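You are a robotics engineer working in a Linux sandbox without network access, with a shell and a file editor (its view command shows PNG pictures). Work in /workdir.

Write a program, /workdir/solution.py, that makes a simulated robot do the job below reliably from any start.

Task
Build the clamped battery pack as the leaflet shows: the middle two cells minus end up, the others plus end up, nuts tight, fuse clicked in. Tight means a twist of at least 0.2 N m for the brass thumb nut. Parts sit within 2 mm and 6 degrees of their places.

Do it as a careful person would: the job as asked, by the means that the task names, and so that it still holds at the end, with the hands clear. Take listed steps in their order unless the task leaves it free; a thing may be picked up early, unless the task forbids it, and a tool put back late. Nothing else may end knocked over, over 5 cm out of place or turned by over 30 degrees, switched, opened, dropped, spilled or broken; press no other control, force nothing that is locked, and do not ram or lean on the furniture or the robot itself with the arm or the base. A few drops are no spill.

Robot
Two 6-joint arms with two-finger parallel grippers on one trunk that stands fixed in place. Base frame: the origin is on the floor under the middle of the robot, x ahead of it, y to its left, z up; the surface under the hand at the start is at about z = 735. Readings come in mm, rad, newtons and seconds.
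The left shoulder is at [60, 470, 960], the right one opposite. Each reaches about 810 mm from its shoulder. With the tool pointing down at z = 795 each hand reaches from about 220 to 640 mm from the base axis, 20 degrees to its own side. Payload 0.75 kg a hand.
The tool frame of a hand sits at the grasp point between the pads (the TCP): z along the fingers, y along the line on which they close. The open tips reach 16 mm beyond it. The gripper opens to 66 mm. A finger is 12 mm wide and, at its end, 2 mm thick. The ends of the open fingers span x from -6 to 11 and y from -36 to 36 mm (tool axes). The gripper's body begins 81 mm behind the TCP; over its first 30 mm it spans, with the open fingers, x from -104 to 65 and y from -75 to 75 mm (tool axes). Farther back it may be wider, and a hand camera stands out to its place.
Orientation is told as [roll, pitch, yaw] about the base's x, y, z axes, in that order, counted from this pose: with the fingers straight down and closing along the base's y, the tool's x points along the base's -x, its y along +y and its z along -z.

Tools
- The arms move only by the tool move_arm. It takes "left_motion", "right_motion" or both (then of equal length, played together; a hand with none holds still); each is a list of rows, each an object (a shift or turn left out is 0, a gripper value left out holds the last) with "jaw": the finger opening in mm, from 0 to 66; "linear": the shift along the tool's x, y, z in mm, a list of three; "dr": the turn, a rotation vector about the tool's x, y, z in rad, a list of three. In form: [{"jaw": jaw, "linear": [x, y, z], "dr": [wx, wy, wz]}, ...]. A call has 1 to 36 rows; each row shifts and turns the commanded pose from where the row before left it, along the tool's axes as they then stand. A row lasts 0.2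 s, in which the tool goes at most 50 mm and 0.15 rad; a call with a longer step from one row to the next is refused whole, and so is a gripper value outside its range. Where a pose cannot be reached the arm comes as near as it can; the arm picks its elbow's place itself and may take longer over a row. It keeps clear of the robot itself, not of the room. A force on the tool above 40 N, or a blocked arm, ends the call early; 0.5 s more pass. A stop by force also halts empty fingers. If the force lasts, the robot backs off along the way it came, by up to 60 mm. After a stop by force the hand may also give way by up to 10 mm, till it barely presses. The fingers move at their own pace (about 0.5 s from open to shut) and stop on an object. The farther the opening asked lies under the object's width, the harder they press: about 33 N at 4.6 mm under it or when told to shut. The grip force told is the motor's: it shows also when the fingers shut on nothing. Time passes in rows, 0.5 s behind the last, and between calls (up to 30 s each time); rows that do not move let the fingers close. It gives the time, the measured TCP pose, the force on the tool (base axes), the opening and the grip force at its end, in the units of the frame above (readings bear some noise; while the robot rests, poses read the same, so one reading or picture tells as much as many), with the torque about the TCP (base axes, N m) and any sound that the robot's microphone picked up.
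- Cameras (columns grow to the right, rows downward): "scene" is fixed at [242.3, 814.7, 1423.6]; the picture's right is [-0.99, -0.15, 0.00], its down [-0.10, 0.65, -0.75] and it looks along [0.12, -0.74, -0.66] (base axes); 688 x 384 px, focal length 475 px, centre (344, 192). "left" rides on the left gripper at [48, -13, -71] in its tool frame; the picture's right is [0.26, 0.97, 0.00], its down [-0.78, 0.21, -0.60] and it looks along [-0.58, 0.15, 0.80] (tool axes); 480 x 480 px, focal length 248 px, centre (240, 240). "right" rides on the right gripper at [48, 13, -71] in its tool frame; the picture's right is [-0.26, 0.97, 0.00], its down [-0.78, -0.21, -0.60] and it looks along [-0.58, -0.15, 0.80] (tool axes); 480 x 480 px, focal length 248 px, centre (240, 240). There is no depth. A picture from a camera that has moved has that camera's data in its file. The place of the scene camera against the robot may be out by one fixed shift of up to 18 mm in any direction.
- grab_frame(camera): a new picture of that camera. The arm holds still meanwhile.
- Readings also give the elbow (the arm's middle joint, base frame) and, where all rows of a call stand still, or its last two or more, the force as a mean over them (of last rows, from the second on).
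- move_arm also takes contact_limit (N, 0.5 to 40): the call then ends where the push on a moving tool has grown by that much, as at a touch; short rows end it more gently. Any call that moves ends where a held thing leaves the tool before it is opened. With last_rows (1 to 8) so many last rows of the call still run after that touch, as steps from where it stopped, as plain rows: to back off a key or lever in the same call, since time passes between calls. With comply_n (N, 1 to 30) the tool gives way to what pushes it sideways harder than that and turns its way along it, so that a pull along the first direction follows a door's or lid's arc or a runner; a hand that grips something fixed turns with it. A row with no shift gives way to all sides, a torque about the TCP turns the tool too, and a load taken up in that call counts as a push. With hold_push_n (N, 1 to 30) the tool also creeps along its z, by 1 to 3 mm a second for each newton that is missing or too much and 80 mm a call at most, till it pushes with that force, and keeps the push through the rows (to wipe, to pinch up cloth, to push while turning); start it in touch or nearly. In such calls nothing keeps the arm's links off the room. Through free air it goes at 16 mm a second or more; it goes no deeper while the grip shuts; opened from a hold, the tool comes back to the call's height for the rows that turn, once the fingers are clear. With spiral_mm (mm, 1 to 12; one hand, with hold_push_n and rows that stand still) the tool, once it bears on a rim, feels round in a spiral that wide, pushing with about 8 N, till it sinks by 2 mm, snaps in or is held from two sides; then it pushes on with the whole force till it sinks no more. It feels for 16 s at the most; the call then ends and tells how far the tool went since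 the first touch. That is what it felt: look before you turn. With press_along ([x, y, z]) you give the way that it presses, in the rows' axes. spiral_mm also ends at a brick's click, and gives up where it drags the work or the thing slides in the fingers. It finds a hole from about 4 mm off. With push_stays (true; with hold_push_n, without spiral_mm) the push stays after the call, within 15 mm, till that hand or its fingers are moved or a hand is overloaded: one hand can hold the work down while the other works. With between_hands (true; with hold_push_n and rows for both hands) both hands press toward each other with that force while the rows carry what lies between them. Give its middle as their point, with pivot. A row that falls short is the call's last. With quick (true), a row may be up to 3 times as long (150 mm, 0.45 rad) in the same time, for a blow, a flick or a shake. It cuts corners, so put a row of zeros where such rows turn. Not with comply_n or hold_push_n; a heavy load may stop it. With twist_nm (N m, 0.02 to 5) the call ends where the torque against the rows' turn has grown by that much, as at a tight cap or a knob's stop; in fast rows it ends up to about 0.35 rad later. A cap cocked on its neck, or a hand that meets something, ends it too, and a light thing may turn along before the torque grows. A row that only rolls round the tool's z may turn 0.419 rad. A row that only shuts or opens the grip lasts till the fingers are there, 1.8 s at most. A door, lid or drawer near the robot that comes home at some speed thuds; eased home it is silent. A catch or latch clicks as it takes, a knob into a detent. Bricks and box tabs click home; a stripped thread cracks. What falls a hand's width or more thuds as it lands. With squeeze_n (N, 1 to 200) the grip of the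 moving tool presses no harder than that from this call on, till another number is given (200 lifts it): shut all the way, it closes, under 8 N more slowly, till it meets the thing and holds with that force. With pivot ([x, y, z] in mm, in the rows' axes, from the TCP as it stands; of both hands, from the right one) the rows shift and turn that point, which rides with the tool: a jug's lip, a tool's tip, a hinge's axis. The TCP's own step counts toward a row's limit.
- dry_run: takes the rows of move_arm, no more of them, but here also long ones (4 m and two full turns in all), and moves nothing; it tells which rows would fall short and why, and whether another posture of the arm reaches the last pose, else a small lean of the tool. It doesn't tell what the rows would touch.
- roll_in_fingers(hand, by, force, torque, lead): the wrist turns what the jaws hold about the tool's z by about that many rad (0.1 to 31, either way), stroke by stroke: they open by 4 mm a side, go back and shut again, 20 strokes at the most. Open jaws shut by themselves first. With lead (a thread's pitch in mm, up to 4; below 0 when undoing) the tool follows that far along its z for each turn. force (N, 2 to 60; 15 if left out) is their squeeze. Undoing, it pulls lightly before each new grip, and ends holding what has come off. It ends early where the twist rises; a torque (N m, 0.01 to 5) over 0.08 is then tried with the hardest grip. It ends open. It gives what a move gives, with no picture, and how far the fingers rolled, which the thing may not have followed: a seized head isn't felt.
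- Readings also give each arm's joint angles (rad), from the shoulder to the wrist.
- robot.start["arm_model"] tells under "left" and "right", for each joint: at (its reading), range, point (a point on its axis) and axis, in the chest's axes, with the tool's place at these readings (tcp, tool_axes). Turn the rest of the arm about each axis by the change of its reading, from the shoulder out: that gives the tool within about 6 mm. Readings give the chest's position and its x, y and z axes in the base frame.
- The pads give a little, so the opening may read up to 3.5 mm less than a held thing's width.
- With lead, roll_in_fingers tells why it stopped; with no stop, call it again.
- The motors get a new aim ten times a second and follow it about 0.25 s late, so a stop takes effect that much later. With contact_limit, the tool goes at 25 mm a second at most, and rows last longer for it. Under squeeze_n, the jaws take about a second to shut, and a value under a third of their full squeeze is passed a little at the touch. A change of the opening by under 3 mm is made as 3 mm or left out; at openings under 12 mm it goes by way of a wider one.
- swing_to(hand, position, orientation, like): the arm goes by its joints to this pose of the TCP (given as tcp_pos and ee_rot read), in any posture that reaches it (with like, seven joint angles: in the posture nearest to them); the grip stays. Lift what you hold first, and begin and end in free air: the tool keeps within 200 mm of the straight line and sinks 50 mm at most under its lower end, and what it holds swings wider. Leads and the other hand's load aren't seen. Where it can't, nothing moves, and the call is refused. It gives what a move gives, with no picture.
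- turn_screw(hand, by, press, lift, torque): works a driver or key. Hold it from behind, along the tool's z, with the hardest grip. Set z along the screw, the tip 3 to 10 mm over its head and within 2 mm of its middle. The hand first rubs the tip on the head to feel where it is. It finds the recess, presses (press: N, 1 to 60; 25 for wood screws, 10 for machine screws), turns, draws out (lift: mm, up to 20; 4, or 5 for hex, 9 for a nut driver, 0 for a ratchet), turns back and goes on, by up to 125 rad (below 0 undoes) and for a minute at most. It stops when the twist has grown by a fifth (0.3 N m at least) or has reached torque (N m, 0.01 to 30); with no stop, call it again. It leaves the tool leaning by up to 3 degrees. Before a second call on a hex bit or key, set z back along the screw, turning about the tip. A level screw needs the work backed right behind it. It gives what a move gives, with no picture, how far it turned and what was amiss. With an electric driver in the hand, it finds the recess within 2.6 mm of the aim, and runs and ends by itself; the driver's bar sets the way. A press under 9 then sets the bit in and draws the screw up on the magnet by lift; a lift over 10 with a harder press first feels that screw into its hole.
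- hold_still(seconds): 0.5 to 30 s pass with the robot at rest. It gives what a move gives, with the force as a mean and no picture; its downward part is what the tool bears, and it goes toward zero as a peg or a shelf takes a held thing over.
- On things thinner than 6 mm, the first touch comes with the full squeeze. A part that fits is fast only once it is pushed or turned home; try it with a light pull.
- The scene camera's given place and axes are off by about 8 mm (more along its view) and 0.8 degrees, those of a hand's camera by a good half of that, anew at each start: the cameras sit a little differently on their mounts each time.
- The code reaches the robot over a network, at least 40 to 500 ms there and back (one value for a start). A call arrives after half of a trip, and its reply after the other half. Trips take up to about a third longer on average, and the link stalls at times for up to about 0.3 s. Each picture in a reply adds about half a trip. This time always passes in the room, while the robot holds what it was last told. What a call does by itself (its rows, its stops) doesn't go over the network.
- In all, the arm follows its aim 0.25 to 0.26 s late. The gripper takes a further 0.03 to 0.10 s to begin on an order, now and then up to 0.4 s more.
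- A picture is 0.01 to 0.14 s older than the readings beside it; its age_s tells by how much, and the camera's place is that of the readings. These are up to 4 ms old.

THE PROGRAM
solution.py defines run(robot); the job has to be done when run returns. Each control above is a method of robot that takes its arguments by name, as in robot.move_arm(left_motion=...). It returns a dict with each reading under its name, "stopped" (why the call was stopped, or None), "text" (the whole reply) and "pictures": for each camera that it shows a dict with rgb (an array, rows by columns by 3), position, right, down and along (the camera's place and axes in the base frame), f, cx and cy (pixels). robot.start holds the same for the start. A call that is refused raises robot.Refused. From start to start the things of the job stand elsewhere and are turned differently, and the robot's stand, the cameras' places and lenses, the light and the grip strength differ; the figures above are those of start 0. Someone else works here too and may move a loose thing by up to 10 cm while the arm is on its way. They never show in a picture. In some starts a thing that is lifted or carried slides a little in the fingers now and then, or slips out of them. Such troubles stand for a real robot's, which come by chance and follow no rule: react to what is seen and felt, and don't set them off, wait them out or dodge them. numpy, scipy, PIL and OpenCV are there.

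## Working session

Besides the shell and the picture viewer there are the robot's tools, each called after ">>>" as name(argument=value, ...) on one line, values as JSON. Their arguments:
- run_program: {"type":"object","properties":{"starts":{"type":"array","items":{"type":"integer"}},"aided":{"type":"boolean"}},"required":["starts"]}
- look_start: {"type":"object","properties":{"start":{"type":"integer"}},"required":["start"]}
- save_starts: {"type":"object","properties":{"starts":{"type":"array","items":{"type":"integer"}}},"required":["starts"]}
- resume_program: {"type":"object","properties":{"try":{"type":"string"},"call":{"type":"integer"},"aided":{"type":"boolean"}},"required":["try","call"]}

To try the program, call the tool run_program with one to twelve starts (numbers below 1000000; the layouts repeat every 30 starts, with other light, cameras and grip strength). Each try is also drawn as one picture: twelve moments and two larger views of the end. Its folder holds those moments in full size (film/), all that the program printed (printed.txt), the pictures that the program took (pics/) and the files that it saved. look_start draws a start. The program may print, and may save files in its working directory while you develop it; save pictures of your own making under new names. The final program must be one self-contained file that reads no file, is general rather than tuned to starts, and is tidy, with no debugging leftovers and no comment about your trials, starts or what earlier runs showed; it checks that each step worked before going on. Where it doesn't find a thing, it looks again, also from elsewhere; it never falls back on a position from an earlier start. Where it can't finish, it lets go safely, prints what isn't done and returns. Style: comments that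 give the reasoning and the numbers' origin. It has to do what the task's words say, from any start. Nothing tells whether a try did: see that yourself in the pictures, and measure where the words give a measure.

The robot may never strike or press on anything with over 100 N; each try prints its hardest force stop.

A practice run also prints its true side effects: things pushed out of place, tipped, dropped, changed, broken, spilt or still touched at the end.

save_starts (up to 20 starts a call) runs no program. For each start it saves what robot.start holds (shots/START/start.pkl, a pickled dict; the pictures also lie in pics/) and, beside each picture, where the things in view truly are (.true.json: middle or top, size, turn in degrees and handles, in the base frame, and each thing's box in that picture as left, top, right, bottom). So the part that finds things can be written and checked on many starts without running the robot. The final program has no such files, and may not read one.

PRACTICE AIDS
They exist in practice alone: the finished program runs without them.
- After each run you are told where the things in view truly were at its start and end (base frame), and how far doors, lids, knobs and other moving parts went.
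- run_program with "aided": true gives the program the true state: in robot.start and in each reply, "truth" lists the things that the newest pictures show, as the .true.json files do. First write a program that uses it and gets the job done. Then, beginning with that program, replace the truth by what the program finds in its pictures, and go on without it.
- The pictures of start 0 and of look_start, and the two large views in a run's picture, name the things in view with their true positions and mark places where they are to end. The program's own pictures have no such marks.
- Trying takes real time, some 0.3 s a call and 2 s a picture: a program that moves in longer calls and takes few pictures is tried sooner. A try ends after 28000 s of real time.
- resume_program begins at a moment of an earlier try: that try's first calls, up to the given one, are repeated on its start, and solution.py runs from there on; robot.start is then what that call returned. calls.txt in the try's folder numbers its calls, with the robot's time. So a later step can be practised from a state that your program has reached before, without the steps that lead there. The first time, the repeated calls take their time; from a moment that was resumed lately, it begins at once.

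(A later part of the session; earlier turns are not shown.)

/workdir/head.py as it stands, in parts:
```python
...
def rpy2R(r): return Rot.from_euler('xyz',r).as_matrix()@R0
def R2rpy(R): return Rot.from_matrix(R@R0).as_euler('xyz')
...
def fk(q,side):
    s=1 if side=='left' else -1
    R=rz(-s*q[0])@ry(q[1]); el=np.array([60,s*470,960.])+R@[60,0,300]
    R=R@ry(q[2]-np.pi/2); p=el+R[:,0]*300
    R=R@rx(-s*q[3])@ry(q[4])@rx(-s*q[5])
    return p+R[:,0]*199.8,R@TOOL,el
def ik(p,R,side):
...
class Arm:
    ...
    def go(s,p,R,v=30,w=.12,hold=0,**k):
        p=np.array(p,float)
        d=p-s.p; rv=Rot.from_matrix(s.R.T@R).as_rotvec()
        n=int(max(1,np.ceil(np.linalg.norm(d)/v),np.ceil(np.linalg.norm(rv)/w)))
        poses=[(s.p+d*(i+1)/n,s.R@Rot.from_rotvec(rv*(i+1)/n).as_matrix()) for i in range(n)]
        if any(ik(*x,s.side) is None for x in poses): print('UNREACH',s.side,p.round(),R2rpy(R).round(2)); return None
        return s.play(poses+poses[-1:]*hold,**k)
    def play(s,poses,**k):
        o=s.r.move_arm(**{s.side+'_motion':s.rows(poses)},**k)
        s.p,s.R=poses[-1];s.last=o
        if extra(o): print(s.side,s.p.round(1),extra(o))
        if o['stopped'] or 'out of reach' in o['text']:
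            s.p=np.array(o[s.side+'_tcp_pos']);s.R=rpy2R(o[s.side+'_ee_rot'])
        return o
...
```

View /workdir/v/b.png

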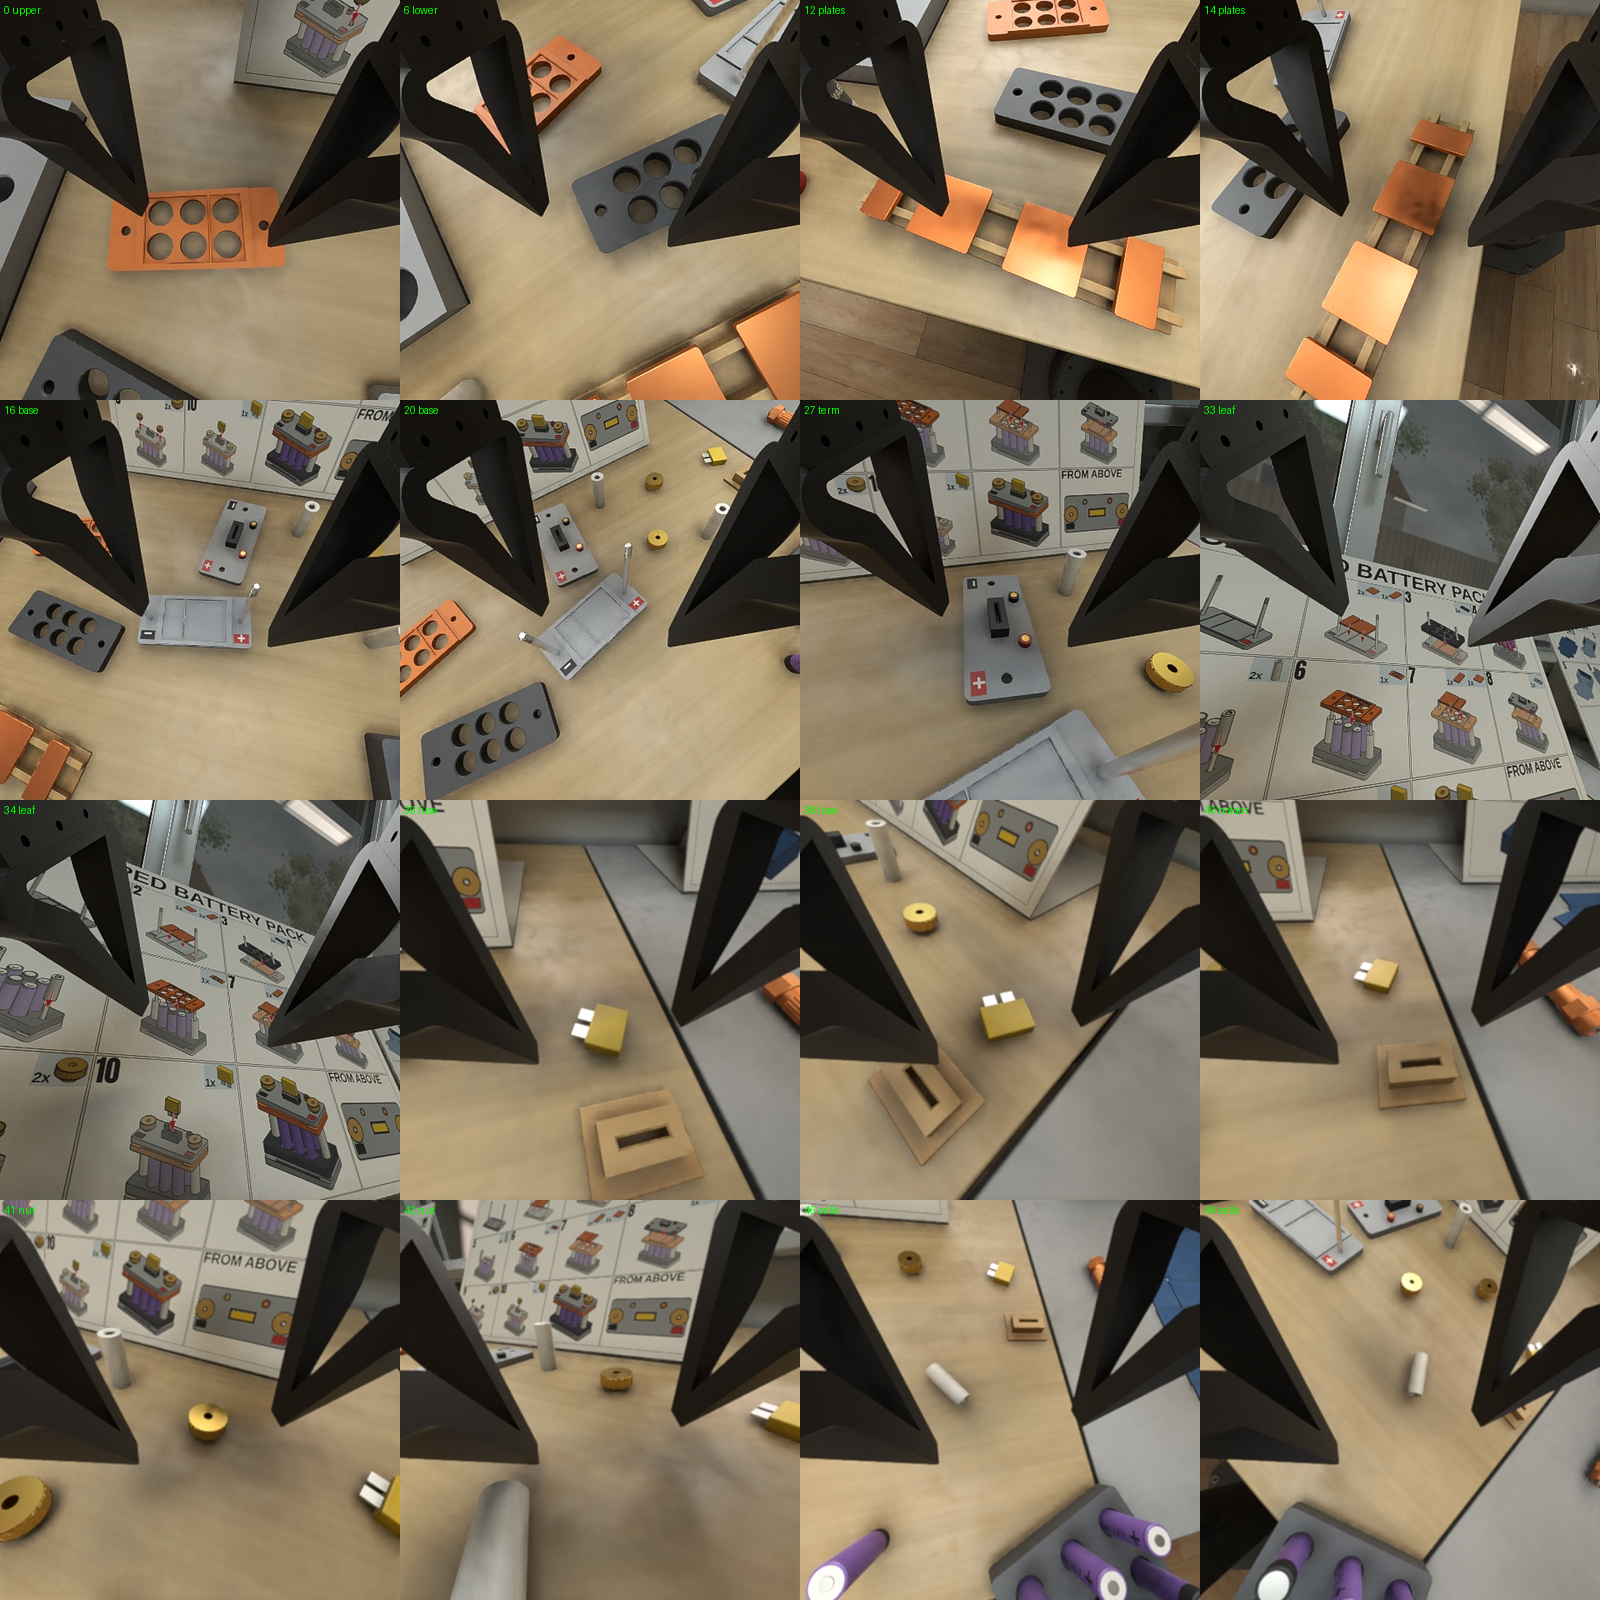

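```bash
cd /workdir; cat > lay.py <<'E'
import json,pickle,numpy as np
ab={'pack base':'B','narrow copper plate':'n','wide copper plate':'w','lower cell frame':'L','pack cell':'c','spacer sleeve':'s','upper cell frame':'U','terminal plate':'T'}
def things(st):
    seen={}
    for c in('scene','left','right'):
        for t in json.load(open(f'shots/{st}/pics/000_{c}.true.json'))['things']:
            seen[(t['name'],tuple(t['centre']))]=t
    return list(seen.values())
if __name__=='__main__':
  for st in range(30):
    T=things(st); s=''
    for t in T:
        n=ab.get(t['name'],t['name']); c=t['centre']
        if n=='c' and c[2]>769: continue
        if n=='w': continue
        s+=f"{n}({c[0]:.0f},{c[1]:.0f}"+(f",{t['yaw']:.0f}" if n in 'BLUT' else '')+(f" t{t['tilt']}" if t['tilt'] else '')+(f" {t['size']} z{c[2]}" if len(n)>1 else '')+") "
    C=np.array([t['centre'] for t in T if t['name']=='pack cell' and t['centre'][2]>769])
    print(st,s,'C',len(C),C.mean(0)[:2].round())
E
python3 lay.py
```

```text
0 B(447,146,-80) n(309,413) n(283,243) L(411,349,-101) c(296,-1) s(464,-44) s(595,41) U(534,332,-77) T(567,121,172)  C 5 [ 346. -108.]
1 B(434,-117,9) n(290,205) n(290,33) L(421,156,75) s(552,-204) s(468,-196) U(582,50,-67) T(606,-115,-1)  C 6 [ 326. -289.]
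2 B(535,-12,-122) n(468,331) n(455,159) L(379,53,-6) s(552,133) s(632,104) U(538,301,-91) T(661,225,93)  C 6 [ 369. -112.]
3 B(420,165,103) n(320,312) n(322,140) L(424,-2,-157) s(556,-228) s(398,-102) U(554,204,-108) T(582,-4,-48)  C 6 [ 392. -203.]
4 B(424,-24,-84) n(319,285) n(344,115) L(428,245,-85) s(547,-192) s(293,-194) U(556,190,-91) T(580,40,-116)  C 6 [ 411. -198.]
5 B(297,8,103) n(304,308) n(293,136) L(486,13,-83) s(647,-179) s(420,-38) U(448,220,-72) T(600,54,63)  C 6 [ 371. -167.]
6 B(332,85,20) n(336,442) n(310,272) L(501,167,90) s(450,275) s(619,297) U(419,374,-89) T(574,195,-91)  C 6 [345. -59.]
7 B(331,158,-177) n(315,514) n(280,346) L(409,381,106) s(429,247) s(527,139) U(520,412,-68) T(519,236,-141)  C 6 [332.  14.]
8 B(335,66,-166) n(287,363) n(276,192) L(372,223,-97) s(620,-169) s(463,152) U(498,286,-119) T(507,49,169)  C 6 [ 326. -122.]
9 B(464,-21,-93) n(301,294) n(310,122) L(419,174,-94) s(507,-220) s(362,-9) U(503,234,-97) T(581,69,-15)  C 6 [ 312. -157.]
10 B(429,-85,4) n(373,288) n(316,126) L(371,17,159) s(607,-124) s(537,-145) U(492,221,-88) T(598,256,92)  C 6 [ 375. -202.]
11 B(402,33,-179) n(309,361) n(308,189) L(404,337,85) s(530,222) s(353,126) U(507,338,-109) T(555,101,-22)  C 6 [303. -88.]
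12 B(279,22,-88) n(322,309) n(301,138) L(428,199,-80) s(448,-7) s(337,-77) U(556,226,-106) T(494,66,-2)  C 6 [ 430. -125.]
13 B(278,-37,96) n(347,436) n(312,267) L(323,134,161) s(610,367) s(430,125) U(466,408,-94) T(524,184,51)  C 6 [394. -47.]
14 B(531,-2,-103) n(338,310) n(301,142) L(617,260,94) s(423,187) s(592,-243) U(533,189,-82) T(383,13,37)  C 6 [ 334. -171.]
15 B(462,100,-179) n(294,395) n(314,225) L(284,83,90) s(282,-87) s(371,213) U(465,305,-127) T(580,137,-102)  C 6 [372. -70.]
16 B(402,87,-162) n(339,389) n(344,217) L(429,259,-87) s(297,-10) s(485,-95) U(545,297,-104) T(557,95,-97)  C 6 [ 355. -113.]
17 B(445,100,-90) n(302,332) n(289,160) L(412,343,-98) s(314,105) s(368,180) U(536,290,-64) T(554,136,100)  C 6 [340. -16.]
18 B(331,78,-16) n(283,391) n(324,224) L(588,251,94) s(263,0) s(360,155) U(476,280,-119) T(497,101,146)  C 6 [ 337. -106.]
19 B(481,-109,86) n(331,284) n(339,112) L(356,-8,49) s(551,186) s(420,-100) U(449,255,-126) T(599,51,-3)  C 6 [ 342. -207.]
20 B(381,89,153) n(374,371) n(333,204) L(476,285,-82) s(543,4) s(500,-101) U(606,278,-84) T(580,105,-89)  C 6 [367. -91.]
21 B(508,1,8) n(283,277) n(301,106) L(410,142,-78) s(542,-139) s(486,-96) U(504,209,-97) T(604,218,-90)  C 6 [ 343. -120.]
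22 B(372,19,-41) n(310,319) n(290,149) L(403,170,-108) s(262,-184) s(274,17) U(560,225,-116) T(523,-31,-6)  C 6 [ 358. -149.]
23 B(529,87,163) n(305,404) n(332,234) L(336,122,-147) s(440,-28) s(541,-57) U(475,290,-82) T(598,229,99)  C 6 [346. -75.]
24 B(459,80,-79) n(313,296) n(349,128) L(430,327,-86) s(279,-21) s(371,8) U(642,226,-111) T(630,84,-145)  C 6 [ 364. -105.]
25 B(396,45,179) n(325,327) n(294,157) L(411,322,-98) s(498,-165) s(309,-53) U(604,235,-91) T(515,127,89)  C 6 [391. -98.]
26 B(372,0,142) n(372,301) n(347,130) L(615,175,-72) s(599,-97) s(263,-22) U(516,193,-80) T(587,21,-85)  C 6 [ 342. -142.]
27 B(438,42,53) n(302,312) n(331,143) L(294,-30,111) s(383,-98) s(541,-197) U(538,241,-95) T(581,-9,-16)  C 6 [ 352. -212.]
28 B(592,338,-86) n(321,408) n(364,241) L(363,44,-138) s(407,144) s(578,-39) U(460,294,-110) T(564,73,30)  C 6 [ 300. -115.]
29 B(380,91,-180) n(316,353) n(297,182) L(412,290,62) s(492,79) s(477,17) U(580,194,-69) T(587,48,-31)  C 6 [ 348. -122.]
```

```bash
cd /workdir; ls runs; cat runs/008*/printed.txt | cut -c1-170 | head -80; cat m4.py
```

```text
003_start1
004_start0
005_start0
006_start0
007_start22
007_start27
007_start9
008_start20
[] 2.8
swing c [0. 0. 0. 0. 0. 0.] q [ 1.   6.3 10.9 -0.  10.3  4.1] perr [-4.2 -3.8 -6.2] F [-7.6, -8.0, -0.5] []
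zero c [0. 0. 0. 0. 0. 0.] q [ 1.1  7.6  8.7  0.2 10.1  3.6] perr [-3.8 -3.2 -6.4] F [-6.8, -7.8, -0.2] []
zero c [0. 0. 0. 0. 0. 0.] q [1.  7.5 8.5 0.4 8.6 3.5] perr [-3.6 -3.  -6.3] F [-7.0, -6.7, -0.2] []
zero c [0. 0. 0. 0. 0. 0.] q [ 1.8  8.5  6.8 -0.6  9.2  4.1] perr [-3.4 -2.8 -6.2] F [-6.8, -5.5, 0.9] []
zero c [0. 0. 0. 0. 0. 0.] q [ 1.8  9.8  4.9 -0.9  9.7  4.2] perr [-3.3 -2.7 -6.1] F [-5.3, -5.1, 0.8] []
hold c [0. 0. 0. 0. 0. 0.] q [ 1.1 10.5  3.7  0.4  8.2  3.2] perr [-2.9 -2.2 -6.1] F [-3.1, -2.8, 0.7] []
ramp c [1. 4. 2. 2. 2. 2.] q [ 1.  10.8  4.1  2.   2.9  3.4] perr [-0.9 -1.  -3.9] F [-3.4, -1.5, 1.2] []
ramp c [2. 8. 4. 4. 4. 4.] q [ 1.3 15.6  4.8  2.   2.4  3.5] perr [ 0.3 -1.  -4. ] F [-0.7, -1.9, 1.3] []
ramp c [ 3. 12.  6.  6.  6.  6.] q [ 1.6 16.1  6.9  1.9  2.2  3.7] perr [ 1.3 -1.  -2.4] F [-0.4, -0.5, 0.9] []
ramp c [ 4. 16.  8.  8.  8.  8.] q [ 2.7 24.5  7.4  3.4  6.8  3.9] perr [ 1.  -1.3 -4.1] F [-2.2, -2.3, 1.7] []
ramp c [ 5. 20. 10. 10. 10. 10.] q [ 2.7 24.4 12.8 10.3  8.2  6.9] perr [ 0.3 -1.3 -3. ] F [3.3, 2.6, 2.9] []
ramp c [ 6. 24. 12. 12. 12. 12.] q [ 3.3 28.5 12.4 10.3  9.   7.2] perr [ 1.2 -1.2 -2.3] F [1.5, 0.8, 2.7] []
ramp c [ 7. 28. 14. 14. 14. 14.] q [ 4.  35.1 15.3 12.  13.4  6.7] perr [ 0.8 -1.8 -4. ] F [-2.4, -3.0, 2.1] []
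ramp c [ 8. 32. 16. 16. 16. 16.] q [ 6.4 38.1 14.9 12.5 14.3 17.8] perr [ 1.1 -1.  -2.6] F [0.2, -0.8, 2.8] []
ramp c [ 9. 36. 18. 18. 18. 18.] q [ 7.9 43.2 16.5 13.6 19.  18.2] perr [ 0.7 -1.3 -3.1] F [-1.7, -0.8, 1.4] []
ramp c [10. 40. 20. 20. 20. 20.] q [ 8.  43.7 25.8 18.5 16.8 17.9] perr [-0.  -2.  -3.5] F [0.5, 0.6, 2.2] []
ramp c [11. 44. 22. 22. 22. 22.] q [ 7.9 48.6 26.6 20.5 17.2 17.4] perr [ 0.8 -1.9 -3.6] F [-0.9, -1.0, 1.6] []
ramp c [12. 48. 24. 24. 24. 24.] q [10.  52.3 27.7 20.6 16.7 18.8] perr [ 1.3 -1.3 -3.3] F [1.1, 0.8, 2.6] []
ramp c [13. 52. 26. 26. 26. 26.] q [11.7 54.7 32.2 24.  17.6 28.1] perr [ 0.3 -1.  -3.1] F [0.8, 0.1, 1.6] []
ramp c [12. 48. 24. 24. 24. 24.] q [11.4 55.1 32.9 24.3 21.2 24.3] perr [-1.7 -2.3 -5.9] F [-5.6, -6.7, 1.9] []
ramp c [11. 44. 22. 22. 22. 22.] q [12.  56.4 29.9 23.2 24.  24.7] perr [-3.1 -2.7 -8. ] F [-6.8, -8.7, -0.5] []
ramp c [10. 40. 20. 20. 20. 20.] q [ 9.1 56.7 29.1 24.2 24.1 24.2] perr [ -3.7  -3.6 -10.5] F [-6.0, -7.0, -0.6] []
ramp c [ 9. 36. 18. 18. 18. 18.] q [ 9.4 56.7 28.6 20.6 22.7 18.3] perr [ -4.6  -4.  -12.8] F [-4.9, -4.5, -1.4] []
ramp c [ 8. 32. 16. 16. 16. 16.] q [ 9.1 56.4 26.7 14.7 17.3 17.6] perr [ -4.   -4.  -14.7] F [0.2, -0.1, 0.3] []
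ramp c [ 7. 28. 14. 14. 14. 14.] q [ 7.2 56.7 25.7 16.6 12.1 15.5] perr [ -4.1  -3.8 -17.3] F [1.8, 2.3, -0.7] []
ramp c [ 6. 24. 12. 12. 12. 12.] q [ 4.8 57.5 19.1 14.2 14.6 14.2] perr [ -3.7  -4.3 -18.2] F [-3.3, -3.5, -3.2] []
ramp c [ 5. 20. 10. 10. 10. 10.] q [ 4.8 57.1 18.5  9.1 14.8 12. ] perr [ -4.4  -5.2 -20.3] F [0.0, -1.0, -2.2] []
ramp c [ 4. 16.  8.  8.  8.  8.] q [ 5.  55.4 16.9  8.3 13.6 12.2] perr [ -5.1  -4.8 -21.9] F [-3.5, -2.4, -3.4] []
ramp c [ 3. 12.  6.  6.  6.  6.] q [ 4.9 55.2 15.   5.2 13.6  6.7] perr [ -5.7  -5.1 -23.9] F [-1.5, -1.8, -2.8] []
ramp c [2. 8. 4. 4. 4. 4.] q [ 2.3 53.7 13.5  7.3  8.4  3.7] perr [ -5.5  -4.8 -25.3] F [3.0, 4.0, -3.0] []
ramp c [1. 4. 2. 2. 2. 2.] q [ 3.4 52.7 11.9  1.2  8.3  4.2] perr [ -5.9  -5.2 -27. ] F [-1.5, -0.6, -4.4] []
ramp c [ 0.  0. -0.  0.  0.  0.] q [ 0.7 50.2  5.9  1.9  7.5  1.9] perr [ -5.2  -4.7 -26.6] F [-1.6, -0.3, -4.3] []
down c [ 0.   3.   5.2  0.  -8.2  0. ] q [ 0.3 48.9  6.4  1.4  3.2  1.8] perr [ -4.4  -4.3 -23.3] F [2.7, 3.8, -2.0] []
down c [  0.    6.1  10.2   0.  -16.3   0. ] q [ 0.3 48.5  6.1  0.1 -7.6  2.1] perr [ -2.7  -2.7 -20.1] F [6.3, 7.1, 0.1] []
down c [  0.    9.3  15.1   0.  -24.3   0. ] q [  0.1  48.5   9.8   0.1 -15.5   2. ] perr [ -2.3  -2.5 -18.1] F [7.9, 8.2, 0.9] []
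down c [  0.   12.5  19.9   0.  -32.4   0. ] q [ -0.3  47.4  13.8   0.6 -23.8   1.8] perr [ -1.8  -1.9 -15.9] F [6.6, 7.2, 0.6] []
down c [  0.   15.8  24.5   0.  -40.3   0. ] q [ -0.3  47.3  19.2   0.4 -32.    1.8] perr [ -1.8  -2.  -14.4] F [7.4, 7.7, 1.2] []
down c [  0.   19.2  29.    0.  -48.3   0. ] q [ -0.2  47.1  23.3   0.7 -38.5   1.9] perr [ -1.8  -1.8 -12.4] F [5.5, 6.4, 1.6] []
down c [  0.   22.7  33.5   0.  -56.1  -0. ] q [ -0.5  46.8  27.1   0.3 -45.5   1.8] perr [ -1.5  -1.8 -10.3] F [5.2, 4.4, 2.1] []
down c [  0.   26.2  37.8   0.  -64.    0. ] q [ -0.3  46.9  32.9   0.6 -54.6   1.9] perr [-1.6 -1.7 -9.1] F [3.1, 4.2, 1.5] []
down c [  0.   29.8  41.9   0.  -71.8   0. ] q [ -0.2  47.   38.1   0.3 -64.9   2.5] perr [-1.3 -1.3 -7.6] F [4.3, 3.7, 1.7] []
down c [  0.   33.5  46.    0.  -79.5   0. ] q [ -0.3  46.6  41.1   0.5 -70.5   1.9] perr [-1.1 -1.2 -5.2] F [3.2, 3.4, 1.9] []
down c [  0.   37.3  49.9   0.  -87.2   0. ] q [  0.   47.2  41.6   0.5 -75.9   2.1] perr [-0.6 -0.3 -2.8] F [2.5, 1.0, 2.5] []
down c [  0.   41.1  53.8   0.  -94.9  -0. ] q [ -0.3  47.1  49.9   0.6 -86.4   1.9] perr [-0.8 -0.8 -2. ] F [1.5, 2.9, 2.8] []
slow c [   0.    49.    61.1    0.  -110.1    0. ] q [   0.2   56.5   55.2   -0.2 -100.9    2.3] perr [-0.6 -0.7 -2.2] F [2.8, 2.3, 2.9] []
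slow c [   0.    57.2   67.9    0.  -125.1    0. ] q [   0.2   62.2   64.3   -0.3 -115.8    2.3] perr [-0.8 -1.  -1.7] F [1.3, 3.0, 4.3] []
slow c [   0.    65.6   74.3    0.  -139.9    0. ] q [  -0.2   75.1   65.5    0.3 -128.3    1.5] perr [-0.4 -0.6 -2.3] F [1.6, 1.3, 3.0] []
slow c [   0.    74.3   80.2    0.  -154.5    0. ] q [   0.5   82.    73.2   -0.  -144.4    1.9] perr [-0.7 -0.5 -1.8] F [1.8, 1.9, 3.4] []
slow c [   0.    83.2   85.7    0.  -169.     0. ] q [   0.1   91.5   78.8    0.1 -159.5    1.7] perr [-0.5 -0.5 -2.3] F [1.7, 1.6, 2.1] []
up c [  0.   41.1  53.8   0.  -94.9  -0. ] q [  -0.3   91.    69.1    0.  -100.5    1.6] perr [ -6.2  -7.1 -29. ] F [-1.9, -1.1, -4.9] []
cl15 c [   0.    54.4   65.7    0.  -120.1    0. ] q [  -1.5   88.    68.9    0.2 -113.3    2.7] perr [ -3.8  -5.  -17.8] F [3.7, 4.7, -1.3] []
cl5 c [   0.    68.5   76.3    0.  -144.8   -0. ] q [  -1.8   87.7   71.1   -0.4 -134.9    1.3] perr [-1.1 -2.6 -8.3] F [3.5, 4.0, 1.4] []
zero c [   0.    68.5   76.3    0.  -144.8   -0. ] q [  -1.9   87.9   71.4    0.  -134.6    1.2] perr [-1.2 -2.7 -8.5] F [3.4, 5.3, 0.9] []
up c [  0.   28.6  40.6   0.  -69.2   0. ] q [ -2.3  78.5  52.2   0.4 -71.4   1.6] perr [ -4.8  -6.8 -27.9] F [0.0, -1.3, -4.6] []
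right [ 400. -100.  864.] ["stopped in row 1 (right hand): the force on the tool changed by as much as was asked; the commanded pose now lies on the row's line, as far al
cl2 c [ -2.1  77.3  51.2  -0.2 -77.5   2.4] q [ -2.2  78.4  49.9   0.1 -76.6   1.8] perr [0. 0. 0.] F [-1.1, -2.0, -1.6] ["stopped in row 1 (right hand): the force on the
zero c [ -2.1  77.3  51.2  -0.2 -77.5   2.4] q [ -2.3  78.3  49.9   0.  -76.3   1.7] perr [ 0.  -0.1  0.1] F [-1.2, -0.9, -0.4] []
push c [ -2.1  77.3  51.2  -0.2 -77.5   2.4] q [  -2.    81.9   62.2    0.1 -105.6    2. ] perr [ 1.   1.2 -5.6] F [1.6, 2.7, 3.5] []
zero c [ -2.1  77.3  51.2  -0.2 -77.5   2.4] q [  -1.3   83.1   61.9   -1.3 -105.1    2.6] perr [ 0.9  1.  -6. ] F [1.2, 1.6, 2.5] []
swing c [0. 0. 0. 0. 0. 0.] q [-2.  44.6 16.7 -0.5 -9.1  2. ] perr [ -3.4  -5.5 -27.1] F [-1.4, -2.3, -3.6] []
swing c [  0.    5.1   8.5   0.  -13.6   0. ] q [-1.9 44.2 14.5 -0.3 -9.6  2. ] perr [ -3.   -4.9 -21.2] F [4.2, 4.1, -1.2] []
64.8
/workdir/runs/008_start20 True
from dev0 import *
from scipy.optimize import least_squares
out=pickle.load(open('fits007.pkl','rb'))
def sq(H):
    w,U=np.linalg.eigh(H); return (U*np.sqrt(np.maximum(w,0))).T
def feats(q,side):
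    s=1 if side=='left' else -1
    p,R,el=fk(q,side); w=p-199.8*R[:,2]; sh=np.array([60,s*470,960]); rad=np.array([math.cos(q[0]),-s*math.sin(q[0]),0])
    re,rw,rt=(el-sh)@rad,(w-el)@rad,(p-w)@rad; lat=(p-w)@np.cross(Z,rad)
    fa=unit(w-el); wp=unit(np.cross(fa,R[:,2])); g=np.cross(R[:,2],-Z)
    return re/300,rw/300,rt/200,lat/200,-s*g@fa,g@wp
for st,(W,Ms,rec) in out.items():
  for side in('left','right'):
    R=[r for r in rec if r['side']==side]
    for i,r in enumerate(R):
        r['dir']=np.sign(r['q']-R[i-1]['q']) if r['tag']=='far' else R[i-1]['dir']; r['f']=feats(r['q'],side)
    R=[r for r in R if r['fits'] and r['tag']=='far'][1:]; names=list(W)
    def hand(v,r,mode):
        re,rw,rt,lat,t3,t4=r['f']; dq=v[:6].copy()
        if mode>0: dq[1]+=v[12]*(re*1.5+rw+.3*rt-1.6); dq[2]+=v[13]*(rw+.4*rt-.9); dq[3]+=v[14]*t3; dq[4]+=v[15]*t4
        if mode>1: dq[3]+=v[16]*np.tanh(t3*15); dq[4]+=v[17]*np.tanh(t4*15)
        if mode>2: dq+=v[18:24]*r['dir']
        return pose(v[9:12]*1000)@pose(*fk(r['q']+dq,side)[:2])@pose(v[6:9]*1000)
    for mode in(0,1,2,3):
        def res(v,full=False):
            O={n:W[n]@flat(*v[24+3*k:26+3*k]*1000,0,v[26+3*k]) for k,n in enumerate(names)}; e=[];E=[]
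            for r in R:
                C=inv(hand(v,r,mode)@Ms[side])
                for n,(T,H) in r['fits'].items():
                    d=unstep(inv(T)@C@O[n]); E.append(np.r_[d[:3],d[3:]*57]); e+=list(sq(inv(inv(H)+np.diag([.5**2]*3+[.002**2]*3)))@d)
            if full: return np.array(E)
            return np.r_[e,v[:6]/.04,v[6:9]/.01,v[9:12]/.005,v[12:24]/.03,v[24:]/np.tile([.0003,.0003,.005],len(names))]
        s=least_squares(res,np.zeros(24+3*len(names)),x_scale=.01,loss='soft_l1',max_nfev=8); v=s.x*1000
        print(st,side,mode,'cost %.0f'%s.cost,'rms',res(s.x,True).std(0).round(2),'off',v[:6].round(),'tool',v[6:9].round(1),'base',v[9:12].round(1),v[12:[12,16,18,24][mode]].round())
```

```bash
cd /workdir; cat > sc.py <<'E'
import pickle,sys
from PIL import Image,ImageDraw
sts=[int(x) for x in sys.argv[1:]]
M=Image.new('RGB',(3*620,((len(sts)+2)//3)*384))
for i,st in enumerate(sts):
    im=Image.fromarray(pickle.load(open(f'shots/{st}/start.pkl','rb'))['pictures']['scene']['rgb']).crop((34,0,654,384)); ImageDraw.Draw(im).text((4,4),str(st),fill=(0,255,0)); M.paste(im,(i%3*620,i//3*384))
M.save('v/a.png')
E
python3 sc.py 1 2 3 4 5 7 12 13 14 17 24 28
```

```text
(no output)
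```

View /workdir/v/a.png

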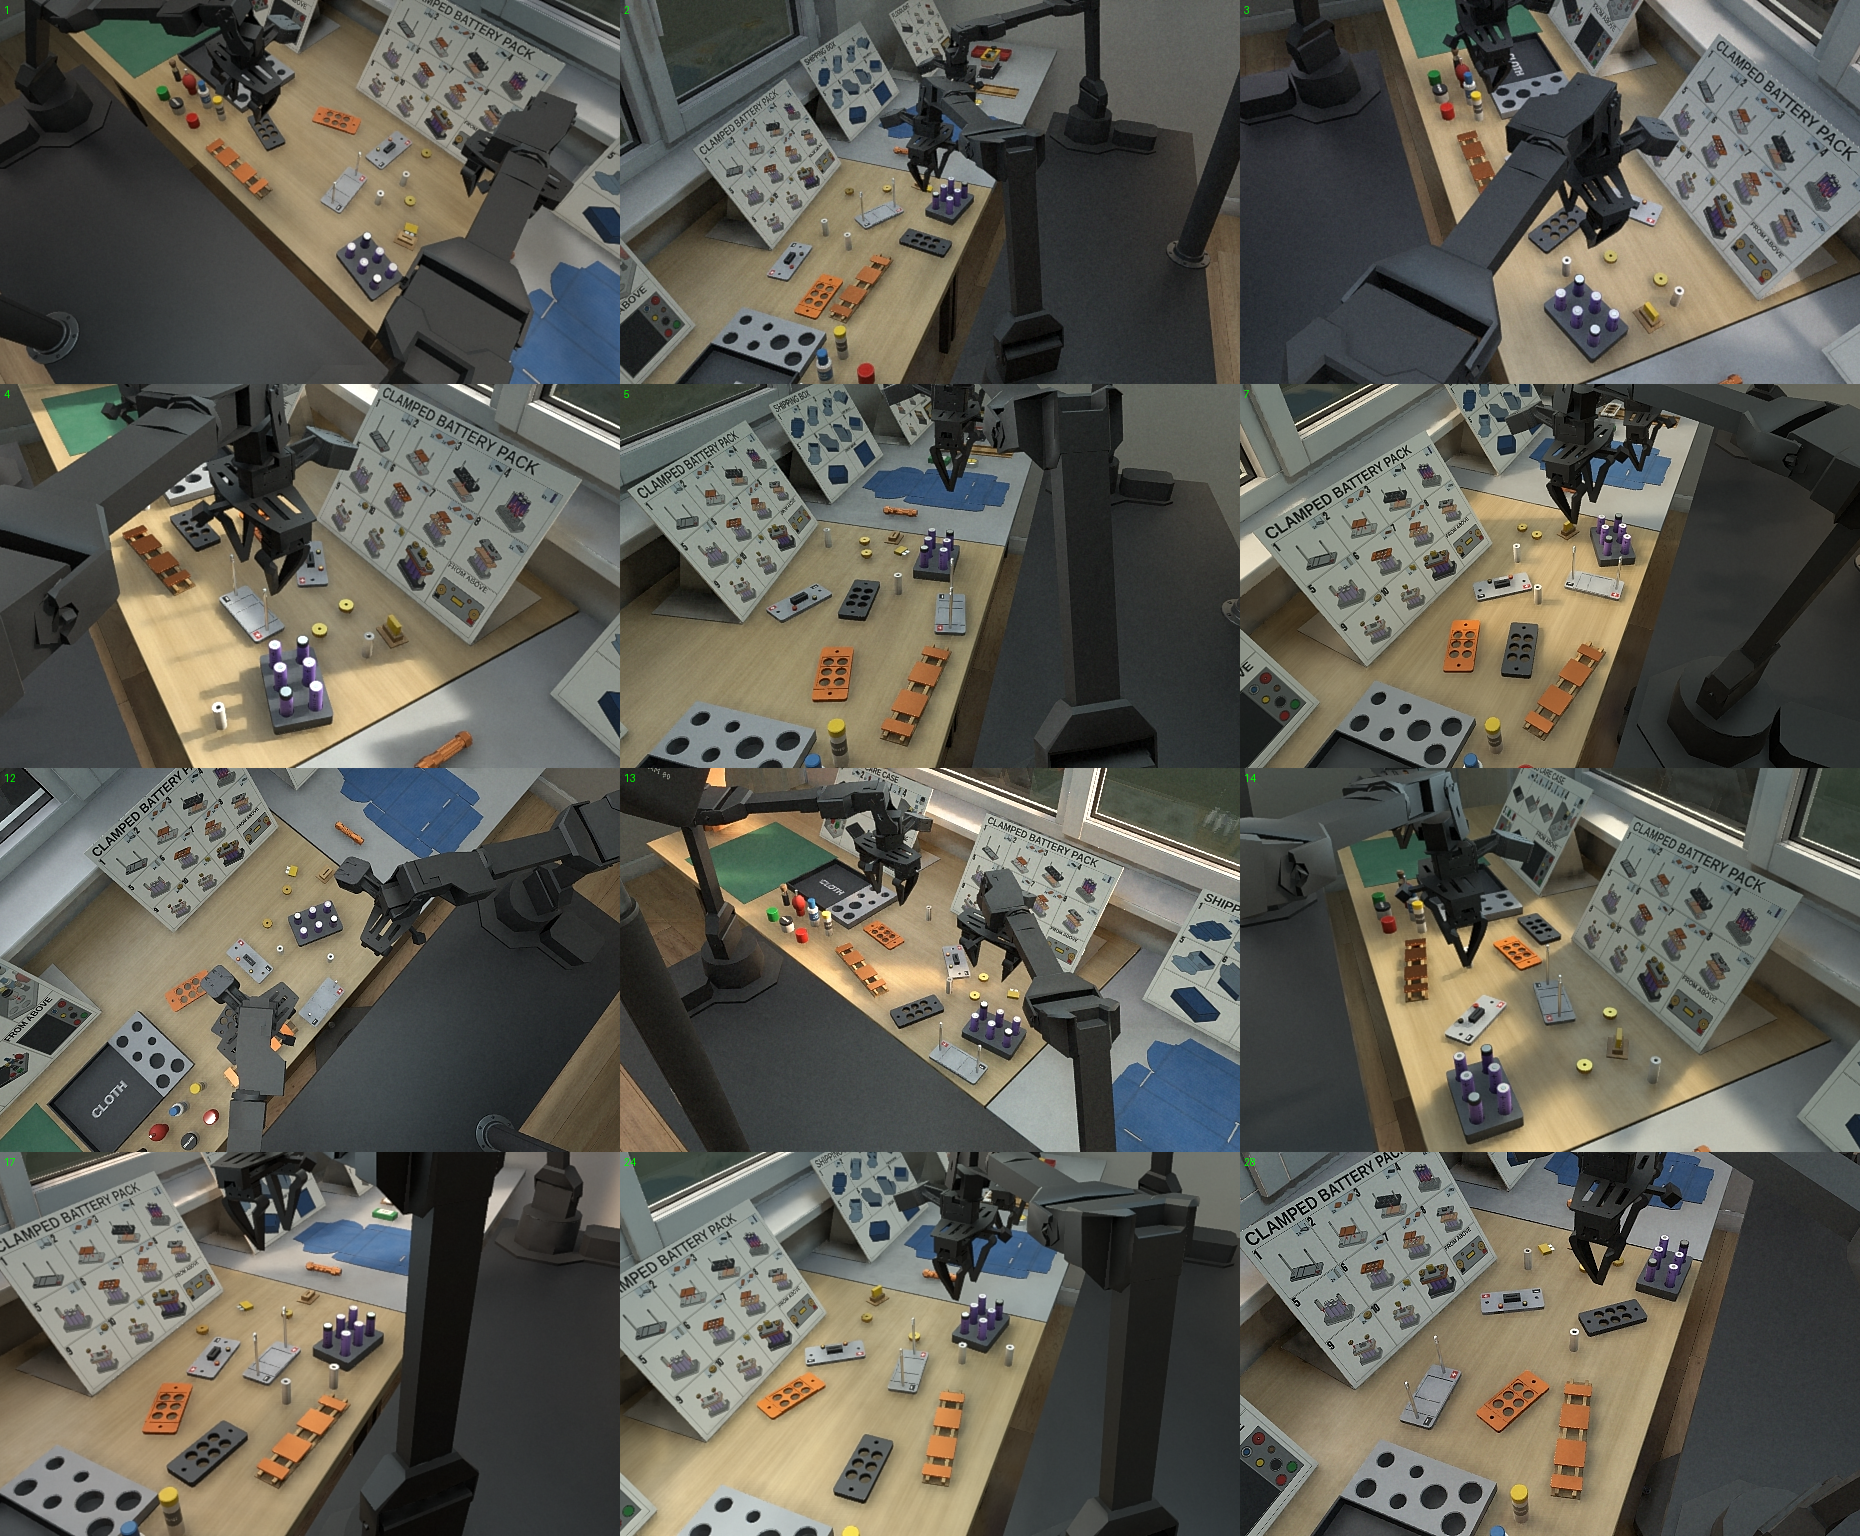

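```bash
cd /workdir; cat head.py > solution.py; cat >> solution.py <<'E'
def look(side,eye,target,down_hint):
    s=-1 if side=='left' else 1
    a=np.array([-.578,-.152*s,.802]);a/=np.linalg.norm(a); r=np.array([-.256*s,.967,0]); r-=a*(a@r); r/=np.linalg.norm(r); M=np.c_[r,np.cross(a,r),a]
    z=np.array(target,float)-eye; z/=np.linalg.norm(z); x=np.cross(down_hint,z); x/=np.linalg.norm(x); C=np.c_[x,np.cross(z,x),z]
    R=C@M.T; return np.array(eye)-R@[48,13*s,-71],R
def swing(robot,a,p,R):
    a.last=robot.swing_to(hand=a.side,position=[float(x) for x in p],orientation=[float(x) for x in R2rpy(R)]); a.p,a.R=np.array(p,float),R
def run(robot):
    np.set_printoptions(linewidth=200,suppress=True)
    L,Rr=Arm(robot,'left'),Arm(robot,'right'); D=[]
    def rec(a,tag,pic=False,cam=None):
        d=dict(tag=tag,side=a.side,o={k:v for k,v in a.last.items() if k not in('pictures','truth')},cmd=(a.p,a.R))
        if pic: d['pic']=robot.grab_frame(camera=cam or a.side)['pictures'][cam or a.side]
        D.append(d)
    def jaw(a,j): a.last=robot.move_arm(**{a.side+'_motion':[{'jaw':j}]})
    try:
        swing(robot,L,[300,300,1000],rpy2R([0,0,0])); swing(robot,Rr,[370,-90,920],rpy2R([0,0,.8]))
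        for j in(66,50,35,20): jaw(L,j); rec(L,'jaw',1)
        jaw(L,66)
        for j in(66,50,35,20): jaw(Rr,j); rec(Rr,'jaw',1)
        jaw(Rr,46)
        p,R=look('left',[290,110,975],[370,-90,1040],np.array([0,0,1.])); print(p,R2rpy(R),ik(p,R,'left'))
        swing(robot,L,p,R)
        for k in range(12):
            Rr.go([370,-90,920],rpy2R([0,0,.8-2.75+k*.5])) if k else [Rr.go([370,-90,920],rpy2R([0,0,.8-x])) for x in(1.4,2.75)]
            rec(Rr,'turn',1,'left')
        Rr.go([370,-90,920],rpy2R([0,0,2])); Rr.go([370,-90,920],rpy2R([0,0,.8])); jaw(Rr,66)
        swing(robot,L,[300,350,1000],rpy2R([0,0,0]))
        rng=np.random.default_rng(1)
        for a,o in((Rr,L),(L,Rr)):
            sg=1 if a.side=='left' else -1
            for r,z,t in((300,930,0),(430,920,0),(540,930,0),(620,930,.4),(480,1000,.3)):
                az=-sg*.7; p=np.array([60+r*math.cos(az),sg*470+r*math.sin(az),z]); R=rpy2R([0,-t,az+.3]); swing(robot,a,p,R); q0=ik(p,R,a.side); q=q0.copy()
                for sgn in(-1,1,-1,1):
                    s=np.array([sgn,sgn,-sgn if r<500 else sgn,sgn,sgn,sgn])
                    a.play([fk(q+s*np.array([30,90,40,30,30,30])*1e-3*(i+1)/4,a.side)[:2] for i in range(4)]); q=ik(a.p,a.R,a.side); rec(a,'big')
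                    if r in(430,620):
                        for i in range(8):
                            q=q+s*np.array([.7,1.5,1,1,1.5,1.5])*1e-3; a.play([fk(q,a.side)[:2]]); rec(a,'tiny')
            swing(robot,a,[300,sg*350,1000],rpy2R([0,0,0]))
        for a in(L,Rr):
            sg=1 if a.side=='left' else -1
            R=rpy2R([0,-.15 if sg>0 else -.4,-sg*1.0]); c=np.array([381,89,880])-R[:,0]*[25,25,0]
            swing(robot,a,c+[0,0,40],R)
            for i in range(36):
                p=c+rng.uniform(-1,1,3)*[25,25,0]+[0,0,rng.uniform(0,40)]
                if a.go(p,R if i<24 else R@Rot.from_rotvec(rng.normal(0,.06,3)).as_matrix(),v=15) is not None: rec(a,'near',1)
            swing(robot,a,[300,sg*350,1000],rpy2R([0,0,0]))
        a=L; jaw(a,0); R=rpy2R([0,0,-.6]); swing(robot,a,[470,170,830],R)
        for z in list(range(770,735,-5))+[730,720,710,700,690,680,700,720,740,760,790,830]:
            a.go([470,170,z],R,v=5 if z<770 else 15); rec(a,'press'); print(z,a.last['left_tcp_pos'],a.last['left_ee_rot'],a.last['left_ft_force'])
            if a.last['stopped']: break
    finally: pickle.dump(D,open('log.pkl','wb'))
E
python3 - <<'E'
import sys; sys.path.insert(0,'/workdir')
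from solution import *
p,R=look('left',[290,110,975],[370,-90,1040],np.array([0,0,1.])); print(p,R.round(2),ik(p,R,'left'))
for k in range(12): print(ik(np.array([370,-90,920]),rpy2R([0,0,.8-2.75+k*.5]),'right'))
E
```

```text
[321.42256174  32.43480833 997.58901624] [[ 0.11  0.93  0.35]
 [ 0.4   0.28 -0.87]
 [-0.91  0.24 -0.34]] [ 0.94177465  0.10324314  2.13891264  2.48726746  0.38843514 -2.86861291]
[0.88650154 0.51191672 1.30245158 0.         1.32722434 2.83650154]
[0.88650154 0.51191672 1.30245158 0.         1.32722434 2.33650154]
[0.88650154 0.51191672 1.30245158 0.         1.32722434 1.83650154]
[0.88650154 0.51191672 1.30245158 0.         1.32722434 1.33650154]
[0.88650154 0.51191672 1.30245158 0.         1.32722434 0.83650154]
[0.88650154 0.51191672 1.30245158 0.         1.32722434 0.33650154]
[ 0.88650154  0.51191672  1.30245158  0.          1.32722434 -0.16349846]
[ 0.88650154  0.51191672  1.30245158  0.          1.32722434 -0.66349846]
[ 0.88650154  0.51191672  1.30245158  0.          1.32722434 -1.16349846]
[ 0.88650154  0.51191672  1.30245158  0.          1.32722434 -1.66349846]
[ 0.88650154  0.51191672  1.30245158  0.          1.32722434 -2.16349846]
[ 0.88650154  0.51191672  1.30245158  0.          1.32722434 -2.66349846]
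```

```bash
cd /workdir; sed -i 's/\[290,110,975\]/[275,165,975]/' solution.py; python3 - <<'E'
import sys; sys.path.insert(0,'/workdir')
from solution import *
p,R=look('left',[275,165,975],[370,-90,1040],np.array([0,0,1.])); print(p,R.round(2),ik(p,R,'left'))
E
```

```text
[304.97271285  85.60140486 992.64935053] [[ 0.11  0.94  0.32]
 [ 0.45  0.24 -0.86]
 [-0.89  0.23 -0.39]] [ 0.8658463  -0.04203084  2.30172939  2.23375151  0.40816299 -2.67632288]
```

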